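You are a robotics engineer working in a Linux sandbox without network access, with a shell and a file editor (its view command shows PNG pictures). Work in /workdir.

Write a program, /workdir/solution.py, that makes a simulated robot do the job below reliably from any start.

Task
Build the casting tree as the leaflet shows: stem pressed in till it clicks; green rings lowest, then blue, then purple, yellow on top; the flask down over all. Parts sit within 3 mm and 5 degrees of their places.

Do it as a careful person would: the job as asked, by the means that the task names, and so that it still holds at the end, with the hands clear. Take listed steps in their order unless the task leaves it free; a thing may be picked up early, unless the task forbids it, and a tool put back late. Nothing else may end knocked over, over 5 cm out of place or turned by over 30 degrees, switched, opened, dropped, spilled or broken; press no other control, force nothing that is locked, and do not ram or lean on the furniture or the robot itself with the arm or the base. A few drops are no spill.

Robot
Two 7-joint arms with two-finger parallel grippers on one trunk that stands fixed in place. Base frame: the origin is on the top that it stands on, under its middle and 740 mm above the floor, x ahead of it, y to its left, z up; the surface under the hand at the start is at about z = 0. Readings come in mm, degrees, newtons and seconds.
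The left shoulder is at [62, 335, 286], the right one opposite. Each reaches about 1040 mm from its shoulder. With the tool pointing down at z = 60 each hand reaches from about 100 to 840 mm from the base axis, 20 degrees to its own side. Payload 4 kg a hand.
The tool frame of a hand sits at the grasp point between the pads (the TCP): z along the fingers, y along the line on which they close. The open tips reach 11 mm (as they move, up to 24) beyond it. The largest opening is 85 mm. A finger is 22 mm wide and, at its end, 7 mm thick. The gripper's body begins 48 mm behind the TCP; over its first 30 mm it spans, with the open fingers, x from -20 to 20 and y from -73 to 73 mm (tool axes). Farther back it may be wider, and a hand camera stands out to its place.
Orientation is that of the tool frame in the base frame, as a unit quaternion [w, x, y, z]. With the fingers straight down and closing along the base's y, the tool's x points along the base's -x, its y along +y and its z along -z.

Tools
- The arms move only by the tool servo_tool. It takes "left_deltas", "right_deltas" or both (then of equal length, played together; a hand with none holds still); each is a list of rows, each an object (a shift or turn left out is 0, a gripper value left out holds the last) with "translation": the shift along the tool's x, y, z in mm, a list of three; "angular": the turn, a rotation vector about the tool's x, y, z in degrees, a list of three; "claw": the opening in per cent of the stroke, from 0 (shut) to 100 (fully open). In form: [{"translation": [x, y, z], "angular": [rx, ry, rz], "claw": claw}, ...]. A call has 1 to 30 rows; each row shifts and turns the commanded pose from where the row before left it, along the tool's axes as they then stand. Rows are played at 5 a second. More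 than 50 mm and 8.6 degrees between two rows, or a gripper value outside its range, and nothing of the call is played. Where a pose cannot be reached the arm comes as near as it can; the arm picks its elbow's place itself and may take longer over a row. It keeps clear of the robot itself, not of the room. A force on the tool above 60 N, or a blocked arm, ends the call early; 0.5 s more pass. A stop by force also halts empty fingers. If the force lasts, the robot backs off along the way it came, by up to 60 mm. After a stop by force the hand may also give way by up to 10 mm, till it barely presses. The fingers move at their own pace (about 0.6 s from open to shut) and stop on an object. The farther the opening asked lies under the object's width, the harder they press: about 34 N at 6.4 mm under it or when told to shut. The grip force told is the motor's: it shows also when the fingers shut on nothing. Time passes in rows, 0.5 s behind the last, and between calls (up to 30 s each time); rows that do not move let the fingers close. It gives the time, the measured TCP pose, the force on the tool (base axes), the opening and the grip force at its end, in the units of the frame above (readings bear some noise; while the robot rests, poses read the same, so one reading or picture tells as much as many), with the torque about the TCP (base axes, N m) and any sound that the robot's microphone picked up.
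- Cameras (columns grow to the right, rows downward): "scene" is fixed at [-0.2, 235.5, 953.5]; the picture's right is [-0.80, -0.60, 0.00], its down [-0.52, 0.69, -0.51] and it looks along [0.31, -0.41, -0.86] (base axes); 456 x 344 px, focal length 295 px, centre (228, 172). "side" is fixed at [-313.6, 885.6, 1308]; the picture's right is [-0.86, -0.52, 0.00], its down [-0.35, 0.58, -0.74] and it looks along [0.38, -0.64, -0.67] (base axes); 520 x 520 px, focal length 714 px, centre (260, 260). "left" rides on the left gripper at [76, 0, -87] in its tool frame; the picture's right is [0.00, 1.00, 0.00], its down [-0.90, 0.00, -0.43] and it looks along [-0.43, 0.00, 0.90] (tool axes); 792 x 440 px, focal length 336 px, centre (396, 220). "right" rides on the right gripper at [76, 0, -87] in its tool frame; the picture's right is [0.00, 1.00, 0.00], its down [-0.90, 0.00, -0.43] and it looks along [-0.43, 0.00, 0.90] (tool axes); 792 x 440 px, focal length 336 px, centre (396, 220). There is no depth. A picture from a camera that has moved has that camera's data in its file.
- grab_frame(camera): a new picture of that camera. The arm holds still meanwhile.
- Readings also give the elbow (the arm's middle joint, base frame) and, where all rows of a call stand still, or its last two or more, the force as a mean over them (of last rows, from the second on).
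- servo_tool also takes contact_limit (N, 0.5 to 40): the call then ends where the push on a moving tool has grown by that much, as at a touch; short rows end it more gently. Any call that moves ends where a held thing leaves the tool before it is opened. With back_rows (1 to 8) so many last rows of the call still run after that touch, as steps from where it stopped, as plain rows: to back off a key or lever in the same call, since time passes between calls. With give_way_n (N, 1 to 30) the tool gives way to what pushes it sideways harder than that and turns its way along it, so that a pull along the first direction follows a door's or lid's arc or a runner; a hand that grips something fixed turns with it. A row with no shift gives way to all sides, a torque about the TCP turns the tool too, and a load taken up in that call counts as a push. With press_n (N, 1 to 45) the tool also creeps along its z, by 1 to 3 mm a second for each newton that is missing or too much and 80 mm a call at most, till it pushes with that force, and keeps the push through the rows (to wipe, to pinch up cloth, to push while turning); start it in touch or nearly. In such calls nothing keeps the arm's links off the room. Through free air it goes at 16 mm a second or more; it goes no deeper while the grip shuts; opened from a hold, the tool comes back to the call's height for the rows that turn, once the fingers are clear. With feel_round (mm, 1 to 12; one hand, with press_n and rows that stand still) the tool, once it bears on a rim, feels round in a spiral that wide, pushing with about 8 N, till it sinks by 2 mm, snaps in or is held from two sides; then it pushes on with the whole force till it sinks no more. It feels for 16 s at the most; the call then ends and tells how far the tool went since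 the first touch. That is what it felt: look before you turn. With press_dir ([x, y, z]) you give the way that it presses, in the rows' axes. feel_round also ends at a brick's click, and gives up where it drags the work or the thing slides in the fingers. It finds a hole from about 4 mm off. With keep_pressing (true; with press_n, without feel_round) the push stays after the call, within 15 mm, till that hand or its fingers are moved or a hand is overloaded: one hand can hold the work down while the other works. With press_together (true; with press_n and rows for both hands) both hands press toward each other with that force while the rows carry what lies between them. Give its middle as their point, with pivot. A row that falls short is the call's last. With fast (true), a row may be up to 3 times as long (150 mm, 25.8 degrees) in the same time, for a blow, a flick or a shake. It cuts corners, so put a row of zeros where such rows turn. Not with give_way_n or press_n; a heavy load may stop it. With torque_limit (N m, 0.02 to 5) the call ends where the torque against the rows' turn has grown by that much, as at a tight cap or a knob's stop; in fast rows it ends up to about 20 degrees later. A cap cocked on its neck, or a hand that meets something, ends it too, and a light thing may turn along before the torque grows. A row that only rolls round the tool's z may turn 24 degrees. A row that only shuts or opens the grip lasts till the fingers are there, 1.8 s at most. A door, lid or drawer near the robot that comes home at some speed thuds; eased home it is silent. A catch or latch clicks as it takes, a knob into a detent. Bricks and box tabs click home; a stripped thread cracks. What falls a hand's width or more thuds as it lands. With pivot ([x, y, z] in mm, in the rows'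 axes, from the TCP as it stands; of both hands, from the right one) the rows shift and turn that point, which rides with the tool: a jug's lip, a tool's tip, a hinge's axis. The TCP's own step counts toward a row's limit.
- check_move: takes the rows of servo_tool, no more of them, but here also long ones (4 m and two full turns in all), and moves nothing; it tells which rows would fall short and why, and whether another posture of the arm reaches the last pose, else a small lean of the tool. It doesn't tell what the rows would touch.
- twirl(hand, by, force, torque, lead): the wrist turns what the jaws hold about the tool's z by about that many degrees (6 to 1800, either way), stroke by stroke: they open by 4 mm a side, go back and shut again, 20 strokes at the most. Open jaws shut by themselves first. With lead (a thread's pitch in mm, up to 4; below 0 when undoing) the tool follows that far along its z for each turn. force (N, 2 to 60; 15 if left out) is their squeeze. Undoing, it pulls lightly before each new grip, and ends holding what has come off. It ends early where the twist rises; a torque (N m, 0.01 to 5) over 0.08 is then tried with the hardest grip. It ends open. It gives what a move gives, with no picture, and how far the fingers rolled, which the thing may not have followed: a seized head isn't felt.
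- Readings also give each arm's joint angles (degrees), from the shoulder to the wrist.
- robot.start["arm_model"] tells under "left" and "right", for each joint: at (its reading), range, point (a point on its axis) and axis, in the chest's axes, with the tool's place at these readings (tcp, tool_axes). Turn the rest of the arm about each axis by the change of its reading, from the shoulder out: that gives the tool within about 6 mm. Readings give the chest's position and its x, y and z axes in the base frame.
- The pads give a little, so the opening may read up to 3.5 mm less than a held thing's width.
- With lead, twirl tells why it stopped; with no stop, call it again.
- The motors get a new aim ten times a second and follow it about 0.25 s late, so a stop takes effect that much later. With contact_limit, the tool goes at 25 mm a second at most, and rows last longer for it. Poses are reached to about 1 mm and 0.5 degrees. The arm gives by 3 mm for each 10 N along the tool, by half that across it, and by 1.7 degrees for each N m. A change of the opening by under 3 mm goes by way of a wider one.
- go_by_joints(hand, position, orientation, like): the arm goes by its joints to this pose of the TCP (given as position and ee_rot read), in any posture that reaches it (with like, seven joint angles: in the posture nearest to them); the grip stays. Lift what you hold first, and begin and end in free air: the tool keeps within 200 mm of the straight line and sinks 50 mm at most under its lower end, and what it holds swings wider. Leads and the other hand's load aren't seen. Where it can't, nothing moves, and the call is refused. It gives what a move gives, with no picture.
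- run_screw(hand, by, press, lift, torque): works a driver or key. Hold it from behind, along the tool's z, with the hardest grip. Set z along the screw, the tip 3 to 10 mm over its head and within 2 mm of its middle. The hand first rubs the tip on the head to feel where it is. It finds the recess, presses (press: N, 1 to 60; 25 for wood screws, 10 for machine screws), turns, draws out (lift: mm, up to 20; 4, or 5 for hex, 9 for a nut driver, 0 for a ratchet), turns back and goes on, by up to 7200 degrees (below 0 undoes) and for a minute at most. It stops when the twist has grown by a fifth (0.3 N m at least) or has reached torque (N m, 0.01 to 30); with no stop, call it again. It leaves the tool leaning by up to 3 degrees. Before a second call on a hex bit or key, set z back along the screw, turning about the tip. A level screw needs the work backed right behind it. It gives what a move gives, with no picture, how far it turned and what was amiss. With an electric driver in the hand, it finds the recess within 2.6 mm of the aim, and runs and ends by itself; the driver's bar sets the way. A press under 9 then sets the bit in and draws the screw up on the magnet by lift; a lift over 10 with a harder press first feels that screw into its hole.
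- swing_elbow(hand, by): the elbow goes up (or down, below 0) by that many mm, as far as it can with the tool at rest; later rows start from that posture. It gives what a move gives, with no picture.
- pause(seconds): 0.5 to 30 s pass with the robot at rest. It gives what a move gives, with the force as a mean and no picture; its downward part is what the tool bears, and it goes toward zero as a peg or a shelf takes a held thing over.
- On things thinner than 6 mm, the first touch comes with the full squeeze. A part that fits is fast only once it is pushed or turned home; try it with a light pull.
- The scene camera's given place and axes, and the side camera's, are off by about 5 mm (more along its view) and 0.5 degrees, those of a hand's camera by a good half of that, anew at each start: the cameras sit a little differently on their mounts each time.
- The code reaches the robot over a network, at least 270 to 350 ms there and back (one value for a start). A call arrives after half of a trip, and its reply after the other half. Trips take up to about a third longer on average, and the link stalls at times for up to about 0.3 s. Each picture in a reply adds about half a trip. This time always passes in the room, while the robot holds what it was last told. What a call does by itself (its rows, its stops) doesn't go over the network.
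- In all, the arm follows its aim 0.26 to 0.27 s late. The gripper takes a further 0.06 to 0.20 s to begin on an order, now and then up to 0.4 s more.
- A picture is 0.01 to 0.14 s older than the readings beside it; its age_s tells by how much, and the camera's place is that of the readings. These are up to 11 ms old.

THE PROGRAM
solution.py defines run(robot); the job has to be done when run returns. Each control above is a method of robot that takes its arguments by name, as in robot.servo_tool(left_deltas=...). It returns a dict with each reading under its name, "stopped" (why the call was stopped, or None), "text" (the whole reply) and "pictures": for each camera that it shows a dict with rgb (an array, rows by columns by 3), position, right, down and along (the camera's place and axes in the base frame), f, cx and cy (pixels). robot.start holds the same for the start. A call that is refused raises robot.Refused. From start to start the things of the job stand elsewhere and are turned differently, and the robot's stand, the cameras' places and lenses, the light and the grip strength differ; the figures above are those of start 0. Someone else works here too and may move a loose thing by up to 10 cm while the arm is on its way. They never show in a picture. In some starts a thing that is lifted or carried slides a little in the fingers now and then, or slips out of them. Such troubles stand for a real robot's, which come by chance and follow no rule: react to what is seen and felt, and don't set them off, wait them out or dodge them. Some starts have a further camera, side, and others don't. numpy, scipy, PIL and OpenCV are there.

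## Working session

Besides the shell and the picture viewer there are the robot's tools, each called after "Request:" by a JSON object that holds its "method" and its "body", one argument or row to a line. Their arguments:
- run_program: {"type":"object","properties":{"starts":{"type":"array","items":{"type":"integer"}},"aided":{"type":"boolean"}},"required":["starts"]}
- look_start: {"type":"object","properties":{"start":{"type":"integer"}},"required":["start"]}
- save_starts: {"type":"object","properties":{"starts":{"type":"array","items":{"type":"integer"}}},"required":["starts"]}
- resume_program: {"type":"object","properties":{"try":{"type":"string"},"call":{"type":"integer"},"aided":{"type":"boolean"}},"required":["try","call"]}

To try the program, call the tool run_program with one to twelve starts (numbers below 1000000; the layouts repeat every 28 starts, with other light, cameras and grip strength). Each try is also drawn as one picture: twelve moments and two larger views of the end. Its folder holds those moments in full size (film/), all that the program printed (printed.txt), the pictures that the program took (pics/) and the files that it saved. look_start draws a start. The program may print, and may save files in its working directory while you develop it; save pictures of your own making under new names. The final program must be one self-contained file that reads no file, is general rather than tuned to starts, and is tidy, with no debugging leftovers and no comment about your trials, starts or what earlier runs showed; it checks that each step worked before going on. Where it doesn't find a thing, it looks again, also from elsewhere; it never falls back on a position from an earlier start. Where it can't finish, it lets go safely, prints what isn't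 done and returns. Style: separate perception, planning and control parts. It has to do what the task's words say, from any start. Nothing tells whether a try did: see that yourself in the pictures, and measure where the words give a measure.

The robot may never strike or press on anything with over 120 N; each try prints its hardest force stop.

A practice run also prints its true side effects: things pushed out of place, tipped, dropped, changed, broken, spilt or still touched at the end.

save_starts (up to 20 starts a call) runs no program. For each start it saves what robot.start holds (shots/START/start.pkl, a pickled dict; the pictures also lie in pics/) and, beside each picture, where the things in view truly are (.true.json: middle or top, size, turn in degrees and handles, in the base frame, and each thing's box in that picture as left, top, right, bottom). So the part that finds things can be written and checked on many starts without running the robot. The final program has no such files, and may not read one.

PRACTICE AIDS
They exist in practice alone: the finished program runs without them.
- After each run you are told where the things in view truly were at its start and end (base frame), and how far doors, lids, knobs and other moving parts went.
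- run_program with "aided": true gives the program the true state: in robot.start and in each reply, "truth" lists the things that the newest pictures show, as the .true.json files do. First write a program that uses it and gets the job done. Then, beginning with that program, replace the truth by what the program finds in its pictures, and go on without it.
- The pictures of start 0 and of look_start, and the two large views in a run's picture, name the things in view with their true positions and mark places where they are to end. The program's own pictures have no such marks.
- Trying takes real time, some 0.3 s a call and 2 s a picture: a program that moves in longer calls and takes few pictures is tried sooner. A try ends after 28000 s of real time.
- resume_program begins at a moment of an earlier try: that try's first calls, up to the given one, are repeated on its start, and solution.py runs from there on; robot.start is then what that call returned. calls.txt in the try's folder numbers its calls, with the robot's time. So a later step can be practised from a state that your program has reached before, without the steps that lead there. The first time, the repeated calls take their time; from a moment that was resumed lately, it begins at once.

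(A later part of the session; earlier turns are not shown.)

View /workdir/v/a.png

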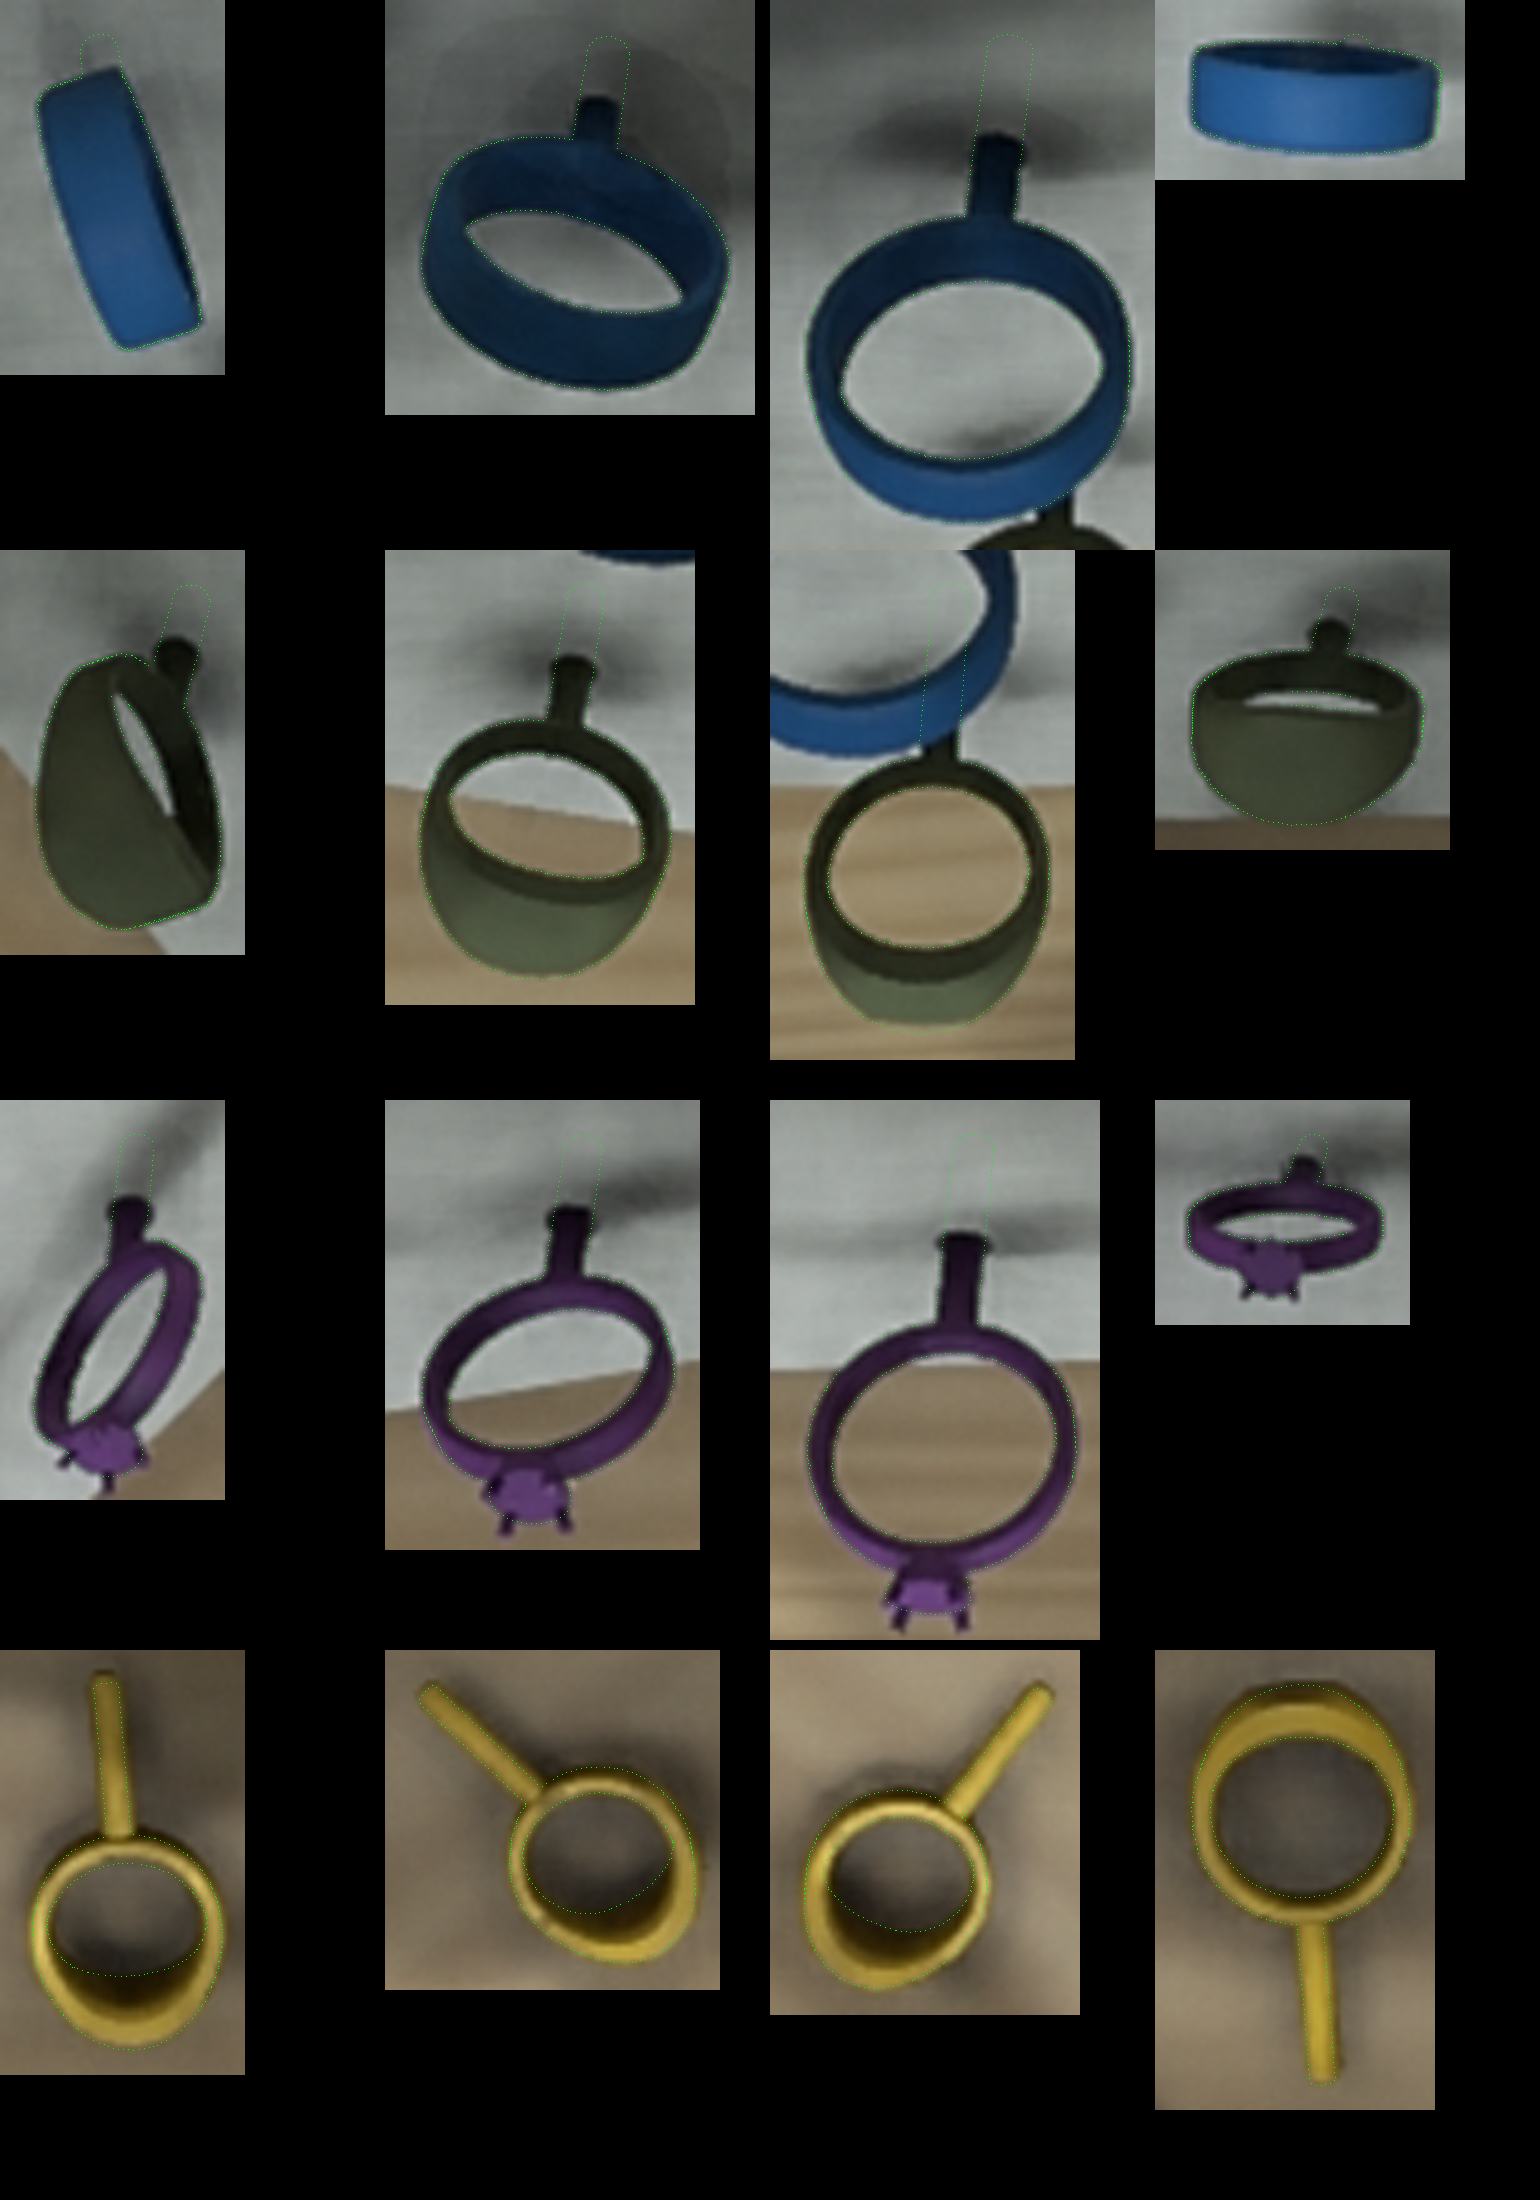

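```bash
cd /workdir; ls; ls dev runs; cat dev/lib0.py dev/lib1.py dev/lib2.py
```

```text
dev
pics
runs
shots
solution.py
start0
tools_list.py
v
dev:
ba.py
cal0.py
chk.py
e1.py
e2.py
e3.py
e4.py
e5.py
e6.py
fbase.py
fit0.py
fpad.py
fring.py
fstem.py
geo.py
lib0.py
lib1.py
lib2.py
view.py

runs:
002_start1
004_start0
005_start0
006_start0
007_start0
008_start0
009_start0
import numpy as np, cv2, pickle, os, time
from scipy.spatial.transform import Rotation as Rot
def unit(v):
    v=np.asarray(v,float); return v/np.linalg.norm(v)
def qR(q): return Rot.from_quat([q[1],q[2],q[3],q[0]]).as_matrix()
def Rq(R):
    q=Rot.from_matrix(R).as_quat(); return [float(q[3]),float(q[0]),float(q[1]),float(q[2])]
def rv(v): return Rot.from_rotvec(np.radians(np.asarray(v,float))).as_matrix()
def vr(R): return np.degrees(Rot.from_matrix(R).as_rotvec())
DOWN=np.diag([-1.,1,-1])
def down(yaw): return rv([0,0,yaw])@DOWN
CAMP=np.array([76.,0,-87]); CA=unit([-0.4292,0,0.9032]); CD=np.array([-CA[2],0,CA[0]]); CR=np.array([0,1.,0])
CAMR=np.c_[CR,CD,CA]
def look_pose(target,along,dist,pdown):
    a=unit(along); d=np.asarray(pdown,float); d=unit(d-a*(d@a)); r=np.cross(d,a)
    R=np.c_[r,d,a]@CAMR.T
    return np.asarray(target,float)-a*dist-R@CAMP,R
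def frame(z,x):
    z=unit(z); x=np.asarray(x,float); x=unit(x-z*(x@z)); return np.c_[x,np.cross(z,x),z]
class Bot:
    def __init__(s,robot):
        s.r=robot; s.last=robot.start; s.n=0
    def pose(s,h): return np.array(s.last[h+'_position'],float),qR(s.last[h+'_ee_rot'])
    def rows(s,p,R,p1,R1,step=45,astep=8):
        n=int(max(1,np.ceil(np.linalg.norm(p1-p)/step),np.ceil(np.linalg.norm(vr(R.T@R1))/astep)))
        w=vr(R.T@R1)/n; d=(p1-p)/n; out=[]
        for i in range(n):
            out.append({'translation':[float(x) for x in R.T@d],'angular':[float(x) for x in w]}); R=R@rv(w)
        return out
    def servo(s,h,rows,**k):
        for i in range(0,len(rows),30):
            s.last=s.r.servo_tool(**{h+'_deltas':rows[i:i+30]},**k)
            if s.last['stopped']: print('STOP',s.last['stopped']); break
        return s.last
    def move(s,h,p1,R1=None,step=45,astep=8,claw=None,**k):
        p,R=s.pose(h); p1=np.asarray(p1,float)
        if R1 is None: R1=R
        rows=s.rows(p,R,p1,R1,step,astep)
        if claw is not None: rows[0]['claw']=claw
        s.servo(h,rows,**k)
        p,R=s.pose(h)
        print('move',h,np.round(p1,1),'err',np.round(p-p1,2),np.round(vr(R@R1.T),2),'F',s.last[h+'_force'],'q',s.last[h+'_joint angles'],'t',s.last['time'])
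    def claw(s,h,c):
        s.servo(h,[{'claw':c}]); print('claw',s.last[h+'_finger_gap'],s.last[h+'_grip_force'])
    def joints(s,h,p,R,like=None):
        k={} if like is None else {'like':[float(x) for x in like]}
        s.last=s.r.go_by_joints(hand=h,position=[float(x) for x in p],orientation=Rq(R),**k)
        p0,R0=s.pose(h)
        print('joints',h,np.round(p,1),'err',np.round(p0-p,2),np.round(vr(R0@R.T),2),'q',s.last[h+'_joint angles'],'t',s.last['time'],s.last['stopped'])
    def grab(s,cam,name=None):
        r=s.r.grab_frame(camera=cam); pic=r['pictures'][cam]
        s.n+=1
        pickle.dump({'pic':pic,'last':{k:v for k,v in s.last.items() if k!='pictures'},'reply':{k:v for k,v in r.items() if k!='pictures'}},open(f'{name or s.n}.pkl','wb'))
        return pic
class Kin:
    def __init__(s,m,chest):
        s.at=np.array(m['at']); s.rng=np.array(m['range']); s.pt=np.array(m['point'])+chest
        s.ax=np.array([unit(a) for a in m['axis']]); s.tcp=np.array(m['tcp'])+chest
        U,_,V=np.linalg.svd(np.array(m['tool_axes']).T); s.R0=U@V
        s.K=np.array([np.cross(np.eye(3),a) for a in s.ax]); s.K2=s.K@s.K
    def fk(s,q):
        q=np.atleast_2d(q); n=len(q); a=np.radians(q-s.at); R=np.tile(np.eye(3),(n,1,1)); t=np.zeros((n,3)); P=np.zeros((n,7,3)); A=np.zeros((n,7,3))
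        for j in range(7):
            P[:,j]=R@s.pt[j]+t; A[:,j]=R@s.ax[j]
            R=R@(np.eye(3)+np.sin(a[:,j])[:,None,None]*s.K[j]+(1-np.cos(a[:,j]))[:,None,None]*s.K2[j]); t=P[:,j]-R@s.pt[j]
        return R@s.tcp+t,R@s.R0,P,A
    def ik(s,p,R,q,it=40,shape=True):
        q=np.array(np.atleast_2d(q),float)
        for k in range(it):
            pp,RR,P,A=s.fk(q)
            e=np.c_[(p-pp)/300,Rot.from_matrix(R@RR.transpose(0,2,1)).as_rotvec()]
            J=np.concatenate([np.cross(A,pp[:,None]-P)/300,A],2).transpose(0,2,1)
            Ji=J.transpose(0,2,1)@np.linalg.inv(J@J.transpose(0,2,1)+1e-3*np.eye(6))
            dq=(Ji@e[...,None])[...,0]
            if shape and k<it-5:
                g=np.cross(A,P[:,3:4]-P)[...,2]/400; g[:,3:]=0
                g+=np.clip(s.rng[:,0]+25-q,0,None)/20-np.clip(q-s.rng[:,1]+25,0,None)/20
                dq+=0.3*(g-(Ji@(J@g[...,None]))[...,0])
            dq*=np.minimum(1,0.5/np.abs(dq).max(1,keepdims=True).clip(1e-9))
            q+=np.degrees(dq); q[:,::2]=(q[:,::2]+180)%360-180
        pp,RR,P,A=s.fk(q)
        ok=(np.linalg.norm(p-pp,axis=1)<1)&(np.linalg.norm(RR-R,axis=(1,2))<0.02)
        m=np.minimum(q-s.rng[:,0],s.rng[:,1]-q).min(1)
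        return q,np.where(ok,m,-99),P[:,3,2]
class Bot2(Bot):
    def __init__(s,robot):
        Bot.__init__(s,robot); st=robot.start
        s.kin={h:Kin(st['arm_model'][h],np.array(st['chest position'])) for h in('left','right')}
        s.cmd={h:Bot.pose(s,h) for h in s.kin}
    def servo(s,h,rows,**k):
        Bot.servo(s,h,rows,**k)
        p,R=s.cmd[h]
        for r in rows: p=p+R@np.array(r.get('translation',[0,0,0.])); R=R@rv(r.get('angular',[0,0,0]))
        s.cmd[h]=s.pose(h) if s.last['stopped'] else (p,R)
        return s.last
    def move(s,h,p1,R1=None,step=45,astep=8,claw=None,still=2,**k):
        p,R=s.cmd[h]; p1=np.asarray(p1,float)
        if R1 is None: R1=R
        rows=s.rows(p,R,p1,R1,step,astep)+[{} for _ in range(still)]
        if claw is not None: rows[0]['claw']=claw
        s.servo(h,rows,**k)
        p,R=s.pose(h)
        print('move',h,np.round(p1,1),'err',np.round(p-p1,2),np.round(vr(R@R1.T),2),'F',s.last[h+'_force'],'q',s.last[h+'_joint angles'],'t',s.last['time'])
    def posture(s,h,p,R):
        k=s.kin[h]; sg=1 if h=='left' else -1
        d=np.asarray(p)-k.pt[1]; az=np.degrees(np.arctan2(d[1],d[0]))
        q,m,ez=k.ik(np.asarray(p,float),R,[[-sg*az,30,0,90,0,60,j] for j in(-90,90)])
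        i=np.argmax(np.minimum(m,15)+ez/100); return q[i],m[i]
    def goto(s,h,p,R,zsafe=260):
        q,m=s.posture(h,p,R)
        if m<3: print('unreachable',p,m,q); return False
        up=np.array([p[0],p[1],max(zsafe,p[2])])
        qu,mu,_=s.kin[h].ik(up,R,q)
        if mu[0]<3: print('unreachable up',up,mu); return False
        p0,R0=s.cmd[h]
        if p0[2]<zsafe-1: s.move(h,[p0[0],p0[1],zsafe],still=0)
        try: s.joints(h,up,R,qu[0])
        except s.r.Refused as e: print('REFUSED',e); return False
        print('   like',np.round(qu[0],1))
        s.cmd[h]=(up,R); s.move(h,p,R); return True
def show(b,h,t=''):
    L=b.last; ex={k:v for k,v in L.items() if k not in('text','truth','pictures','time','stopped') and not k.startswith(('left','right','chest'))}
    print(t,L['time'],L[h+'_position'],'F',L[h+'_force'],'mean',L.get(h+'_mean force'),'M',L[h+'_moment'],'gap',L[h+'_finger_gap'],L[h+'_grip_force'],(L['stopped'] or '')[:90],ex or '')
def precise(b,h,p,R,tol=0.35):
    b.move(h,p,R)
    for i in range(4):
        pm,Rm=b.pose(h); e=np.asarray(p)-pm
        if np.linalg.norm(e)<tol: break
        pc,Rc=b.cmd[h]; b.servo(h,b.rows(pc,Rc,pc+e*0.8,Rc)+[{},{}]); print('   corr',np.round(b.pose(h)[0]-p,2))
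def tr(b,name):
    for t in b.last['truth']:
        if name in t['name']: print('   T',t['name'],t['centre'],t['yaw'],t['tilt'],t['foot_top_z'])
```

```bash
cd /workdir; cat dev/fit0.py dev/fring.py dev/cal0.py dev/view.py; cat solution.py | tail -60
```

```text
import pickle,numpy as np,cv2
from scipy.optimize import least_squares
from lib0 import *
np.set_printoptions(suppress=True,precision=2,linewidth=160)
class View:
    def __init__(s,f,cal=np.zeros(6)):
        d=pickle.load(open(f,'rb')); P=d['pic']; s.last=d['last']; s.truth=d['reply'].get('truth')
        U,_,V=np.linalg.svd(np.c_[P['right'],P['down'],P['along']]); s.R0=U@V; s.p0=np.array(P['position'])
        s.rgb=P['rgb']; s.f=P['f']; s.c=np.array([P['cx']-.5,P['cy']-.5]); s.setcal(cal); s.im=s.rgb.astype(np.float32)
    def setcal(s,x): s.p=s.p0+s.R0@x[:3]; s.R=s.R0@rv(x[3:6])
    def proj(s,X):
        c=(X-s.p)@s.R; return c[...,:2]/c[...,2:]*s.f+s.c
    def ray(s,u,v): return s.p,unit(s.R@np.r_[(np.array([u,v])-s.c)/s.f,1])
    def atz(s,u,v,z):
        o,d=s.ray(u,v); return o+d*(z-o[2])/d[2]
def circ(c,ax,r,n=24):
    ax=unit(ax); e=unit(np.cross(ax,[0.3,0.9,0.1])); g=np.cross(ax,e); t=np.arange(n)*2*np.pi/n
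    return np.asarray(c)+r*(np.outer(np.cos(t),e)+np.outer(np.sin(t),g))
def frus(z0,r0,z1,r1,n=32): return np.r_[circ([0,0,z0],[0,0,1],r0,n),circ([0,0,z1],[0,0,1],r1,n)]
def box(x0,x1,y0,y1,z0,z1): return np.array([[x,y,z] for x in(x0,x1) for y in(y0,y1) for z in(z0,z1)],float)
def outline(parts,v,gap=1.5):
    X=np.concatenate(parts); uv=v.proj(X); lo=np.floor(uv.min(0))-3; S=4
    sz=((uv.max(0)-lo+4)*S).astype(int); m=np.zeros((sz[1],sz[0]),np.uint8); A=[];B=[];k=0
    for p in parts:
        q=uv[k:k+len(p)]; h=cv2.convexHull(q.astype(np.float32),returnPoints=False)[:,0]
        cv2.fillConvexPoly(m,np.round((q[h]-lo)*S*16).astype(np.int32),1,shift=4); A.append(h+k);B.append(np.roll(h,-1)+k);k+=len(p)
    A=np.concatenate(A);B=np.concatenate(B); d=uv[B]-uv[A]; L=np.linalg.norm(d,axis=1).clip(1e-6); c=np.r_[0,np.cumsum(L)]
    s=np.arange(gap/2,c[-1],gap); i=np.searchsorted(c,s)-1; t=(s-c[i])/L[i]; a,b=A[i],B[i]
    n=np.c_[d[i,1],-d[i,0]]/L[i,None]; P=uv[a]+d[i]*t[:,None]; ok=np.ones(len(P),bool)
    for o in(0.5,1.5,2.5):
        j=np.round((P+n*o-lo)*S).astype(int); ok&=m[j[:,1].clip(0,sz[1]-1),j[:,0].clip(0,sz[0]-1)]==0
    return a[ok],b[ok],t[ok],n[ok]
def samp(im,P): return cv2.remap(im,P[...,0].astype(np.float32),P[...,1].astype(np.float32),cv2.INTER_LINEAR,borderMode=cv2.BORDER_REPLICATE)
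def edges(v,soft,P,n,reach):
    o=np.arange(-reach-2,reach+2.01,0.5); s=samp(soft,P[:,None]+n[:,None]*o[None,:,None])
    k=np.r_[np.ones(4),0,-np.ones(4)]/4; r=np.lib.stride_tricks.sliding_window_view(s,9,axis=1)@k; oo=o[4:-4]
    j=np.argmax(r-0.15*abs(oo)/reach,1); q=r[np.arange(len(P)),j]; d=oo[j]
    for _ in range(2):
        w=np.arange(-1.75,1.76,0.25); c=samp(v.im,P[:,None]+n[:,None]*(d[:,None]+w)[...,None]); e=c[:,0]-c[:,-1]; con=np.linalg.norm(e,axis=1)
        al=np.einsum('ijk,ik->ij',c-c[:,-1:],e)/(con**2).clip(1)[:,None]
        d=d+np.clip((al[:,1:-1].sum(1)+.5)*.25-1.75,-1,1)
    return d,(q>0.4)&(con>12)
def fit(make,x0,views,soft,free=None,reaches=(6,4,2,2,1.5),prior=None,gap=1.5,hook=None):
    x=np.array(x0,float); free=np.arange(len(x)) if free is None else np.array(free); S=[soft(v) for v in views]
    for reach in reaches:
        obs=[]
        for k,(v,s) in enumerate(zip(views,S)):
            if hook: hook(x,k,v)
            parts=make(x); X=np.concatenate(parts)
            a,b,t,n=outline(parts,v,gap); uv=v.proj(X); P=uv[a]+(uv[b]-uv[a])*t[:,None]; d,ok=edges(v,s,P,n,reach)
            obs.append((a[ok],b[ok],t[ok],n[ok],(P+n*d[:,None])[ok]))
        def res(y):
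            z=x.copy(); z[free]=y; X=np.concatenate(make(z)); r=[]
            for k,(v,(a,b,t,n,Q)) in enumerate(zip(views,obs)):
                if hook: hook(z,k,v)
                uv=v.proj(X); r.append(((uv[a]+(uv[b]-uv[a])*t[:,None]-Q)*n).sum(1))
            r.append((y-np.array(x0)[free])*0.02)
            if prior: r.append(prior(z))
            return np.concatenate(r)
        r=least_squares(res,x[free],loss='cauchy',f_scale=0.2*reach,max_nfev=8); x[free]=r.x; res(r.x)
    return x,r,obs
def draw(v,parts,sc=4,pad=15,col=(0,255,0)):
    X=np.concatenate(parts); uv=v.proj(X); lo=np.floor(uv.min(0)-pad).astype(int).clip(0); hi=(uv.max(0)+pad).astype(int)
    im=cv2.resize(np.ascontiguousarray(v.rgb[lo[1]:hi[1],lo[0]:hi[0]]),None,fx=sc,fy=sc,interpolation=cv2.INTER_CUBIC)
    a,b,t,n=outline(parts,v,1.0); P=uv[a]+(uv[b]-uv[a])*t[:,None]
    for p in np.round((P-lo+.5)*sc-.5).astype(int):
        if 0<=p[0]<im.shape[1] and 0<=p[1]<im.shape[0]: im[p[1],p[0]]=col
    return im
from cal0 import *
from view import sheet
import sys
def ringparts(ri,t0,t1,w0,w1,pw,pt,c,rp,L,hr0=0,hr1=0,hh=0,n=32):
    ph=np.arange(n+1)*2*np.pi/n; s=(1+np.cos(ph))/2+1e-9; t=t0+(t1-t0)*s**pt; w=(w0+(w1-w0)*s**pw)/2
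    sec=np.stack([np.c_[r,y] for r,y in((ri+0*t,w-c),(ri+c+0*t,w),(ri+t-c,w),(ri+t,w-c),(ri+t,c-w),(ri+t-c,-w),(ri+c+0*t,-w),(ri+0*t,c-w))],1)
    X=np.stack([sec[...,0]*np.sin(ph)[:,None],sec[...,1],sec[...,0]*np.cos(ph)[:,None]],-1)
    P=[np.r_[X[i],X[i+1]] for i in range(n)]+[frus(-L,rp,-ri-t0+.3,rp,16)]
    if hh: P.append(frus(ri+t1-.5,hr0,hh,hr1,16))
    return P
def softf(kind):
    def f(v):
        r,g,b=cv2.split(v.im+3)
        x={'blue':((b-r)/(b+r)-.12)/.25,'purple':(((r+b)/2-g)/(r+b)*2-.1)/.25,'green':np.minimum(((g-b)/(g+b)-.04)/.1,((g-r)/(g+r)+.05)/.06),'yellow':((g-b)/(g+b)-.2)/.25}[kind]
        return np.clip(x,0,1)
    return f
if __name__=='__main__':
  D='../runs/009_start0/'; out=[]
  G=[V0(D+f'g{i}.pkl','left') for i in range(6)]; Pv=[V0(D+f'p{i}.pkl','right') for i in range(5)]; Y=[V0(D+f'y{i}.pkl','right') for i in(1,2,3)]+[V0('../runs/004_start0/crest.pkl','right'),V0('../runs/004_start0/rack.pkl','right')]
  for kind,V,poses,sh in(('blue',G,[(219,19,-109),(209,-22,-101)],[9.2,2.2,2.2,7,7,1,1,.4,1.7,31]),('green',G,[(174,30,-109),(164,-11,-101)],[9.2,2,4,4,11,2,3,.4,1.7,31]),('purple',Pv,[(287,-312,-92),(290,-354,-84)],[9.2,2,2,4,4,1,1,.4,1.7,31,2.5,3.5,14]),('yellow',Y,[(161,-209,-85)],[9.2,2,4,4,14,2,3,.4,1.7,31])):
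    ns=len(sh); x0=list(sh)
    for a,b_,c in poses: x0+=[a,b_,35,0,0,c] if kind!='yellow' else [a-9,b_,4.5,83,0,c-0]
    def make(x):
        P=ringparts(*x[:ns]); o=[]
        for k in range(len(poses)):
            q=x[ns+6*k:ns+6*k+6]; R=rv([0,0,q[5]])@rv([q[3],0,0])@rv([0,q[4],0]); o+=[p@R.T+q[:3] for p in P]
        return o
    x,r,obs=fit(make,x0,V,softf(kind),free=range(ns,len(x0)),reaches=(8,5,3))
    free=[i for i in range(len(x0)) if not(i==9 and kind!='yellow') and not(i in(5,6) and kind in('blue','purple'))]
    x,r,obs=fit(make,x,V,softf(kind),free=free,reaches=(3,2,2,1.5,1.5))
    print(kind,x[:ns],x[ns:].reshape(-1,6),np.median(abs(r.fun)),len(r.fun))
    n=len(make(x))//len(poses)
    out+=[draw(V[i],make(x)[:n],5,6) for i in((1,2,3,4) if kind!='yellow' else (0,1,2,3))]
  sheet(out,4,'../v/a.png')
from fit0 import *
CAL={'left':np.array([0.06,0.02,-0.56,-0.06,-0.11,-0.06]),'right':np.array([2.,-4.58,-2.18,0.33,-0.2,0.08])}
BIAS={'left':np.array([-0.7,1.5,-0.93]),'right':np.array([-0.45,0.53,-0.2])}
def V0(f,h):
    v=View(f); v.p0=v.p0-BIAS[h]; v.setcal(CAL[h]); return v
import sys,pickle,numpy as np,cv2
def load(f):
    if f.endswith('.pkl'): return pickle.load(open(f,'rb'))['pic']['rgb']
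    return cv2.imread(f)[:,:,::-1]
def sheet(ims,cols,out):
    h=max(i.shape[0] for i in ims); w=max(i.shape[1] for i in ims)
    rows=(len(ims)+cols-1)//cols
    S=np.zeros((rows*h,cols*w,3),np.uint8)
    for k,i in enumerate(ims): S[k//cols*h:k//cols*h+i.shape[0],k%cols*w:k%cols*w+i.shape[1]]=i
    cv2.imwrite(out,S[:,:,::-1])
def crop(im,x0,y0,x1,y1,s): return cv2.resize(np.ascontiguousarray(im[y0:y1,x0:x1]),None,fx=s,fy=s,interpolation=cv2.INTER_CUBIC)
if __name__=='__main__':
    sheet([load(f) for f in sys.argv[3:]],int(sys.argv[2]),sys.argv[1])
    def servo(s,h,rows,**k):
        Bot.servo(s,h,rows,**k)
        p,R=s.cmd[h]
        for r in rows: p=p+R@np.array(r.get('translation',[0,0,0.])); R=R@rv(r.get('angular',[0,0,0]))
        s.cmd[h]=s.pose(h) if s.last['stopped'] else (p,R)
        return s.last
    def move(s,h,p1,R1=None,step=45,astep=8,claw=None,still=2,**k):
        p,R=s.cmd[h]; p1=np.asarray(p1,float)
        if R1 is None: R1=R
        rows=s.rows(p,R,p1,R1,step,astep)+[{} for _ in range(still)]
        if claw is not None: rows[0]['claw']=claw
        s.servo(h,rows,**k)
        p,R=s.pose(h)
        print('move',h,np.round(p1,1),'err',np.round(p-p1,2),np.round(vr(R@R1.T),2),'F',s.last[h+'_force'],'q',s.last[h+'_joint angles'],'t',s.last['time'])
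    def posture(s,h,p,R):
        k=s.kin[h]; sg=1 if h=='left' else -1
        d=np.asarray(p)-k.pt[1]; az=np.degrees(np.arctan2(d[1],d[0]))
        q,m,ez=k.ik(np.asarray(p,float),R,[[-sg*az,30,0,90,0,60,j] for j in(-90,90)])
        i=np.argmax(np.minimum(m,15)+ez/100); return q[i],m[i]
    def goto(s,h,p,R,zsafe=260):
        q,m=s.posture(h,p,R)
        if m<3: print('unreachable',p,m,q); return False
        up=np.array([p[0],p[1],max(zsafe,p[2])])
        qu,mu,_=s.kin[h].ik(up,R,q)
        if mu[0]<3: print('unreachable up',up,mu); return False
        p0,R0=s.cmd[h]
        if p0[2]<zsafe-1: s.move(h,[p0[0],p0[1],zsafe],still=0)
        try: s.joints(h,up,R,qu[0])
        except s.r.Refused as e: print('REFUSED',e); return False
        print('   like',np.round(qu[0],1))
        s.cmd[h]=(up,R); s.move(h,p,R); return True
def show(b,h,t=''):
    L=b.last; ex={k:v for k,v in L.items() if k not in('text','truth','pictures','time','stopped') and not k.startswith(('left','right','chest'))}
    print(t,L['time'],L[h+'_position'],'F',L[h+'_force'],'mean',L.get(h+'_mean force'),'M',L[h+'_moment'],'gap',L[h+'_finger_gap'],L[h+'_grip_force'],(L['stopped'] or '')[:90],ex or '')
def precise(b,h,p,R,tol=0.35):
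    b.move(h,p,R)
    for i in range(4):
        pm,Rm=b.pose(h); e=np.asarray(p)-pm
        if np.linalg.norm(e)<tol: break
        pc,Rc=b.cmd[h]; b.servo(h,b.rows(pc,Rc,pc+e*0.8,Rc)+[{},{}]); print('   corr',np.round(b.pose(h)[0]-p,2))
def tr(b,name):
    for t in b.last['truth']:
        if name in t['name']: print('   T',t['name'],t['centre'],t['yaw'],t['tilt'],t['foot_top_z'])
def run(robot):
    b=Bot2(robot); np.set_printoptions(suppress=True); h='right'
    b.claw(h,100)
    def views(h,T,lst,tag,zs=230):
        for i,(yaw,tilt,d,up) in enumerate(lst):
            Rz=rv([0,0,yaw]); al=Rz@np.array([np.sin(np.radians(tilt)),0,-np.cos(np.radians(tilt))])
            p,R=look_pose(np.array(T),al,d,Rz@[1,0,0])
            if i==0: b.goto(h,p,R,zs)
            else:
                p0,R0=b.cmd[h]; b.move(h,p+[0,0,40],R,still=0); b.move(h,p,R)
            b.grab(h,f'{tag}{i}')
    views(h,[288,-333,15],[(90,20,190,0),(130,35,170,0),(170,40,160,0),(180,55,150,0),(180,15,180,0)],'p')
    views(h,[161,-209,0],[(180,5,170,0),(180,30,160,0),(140,30,160,0),(220,30,160,0)],'y')
    views(h,[492,-448,150],[(90,10,200,0),(90,35,220,0),(135,25,200,0),(180,25,200,0)],'f',280)
    b.goto(h,[300,-450,350],down(90))
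    h='left'
    views(h,[191,4,15],[(-90,20,190,0),(-130,35,170,0),(-180,40,160,0),(-194,55,150,0),(-194,15,180,0),(-104,45,170,0)],'g')
```

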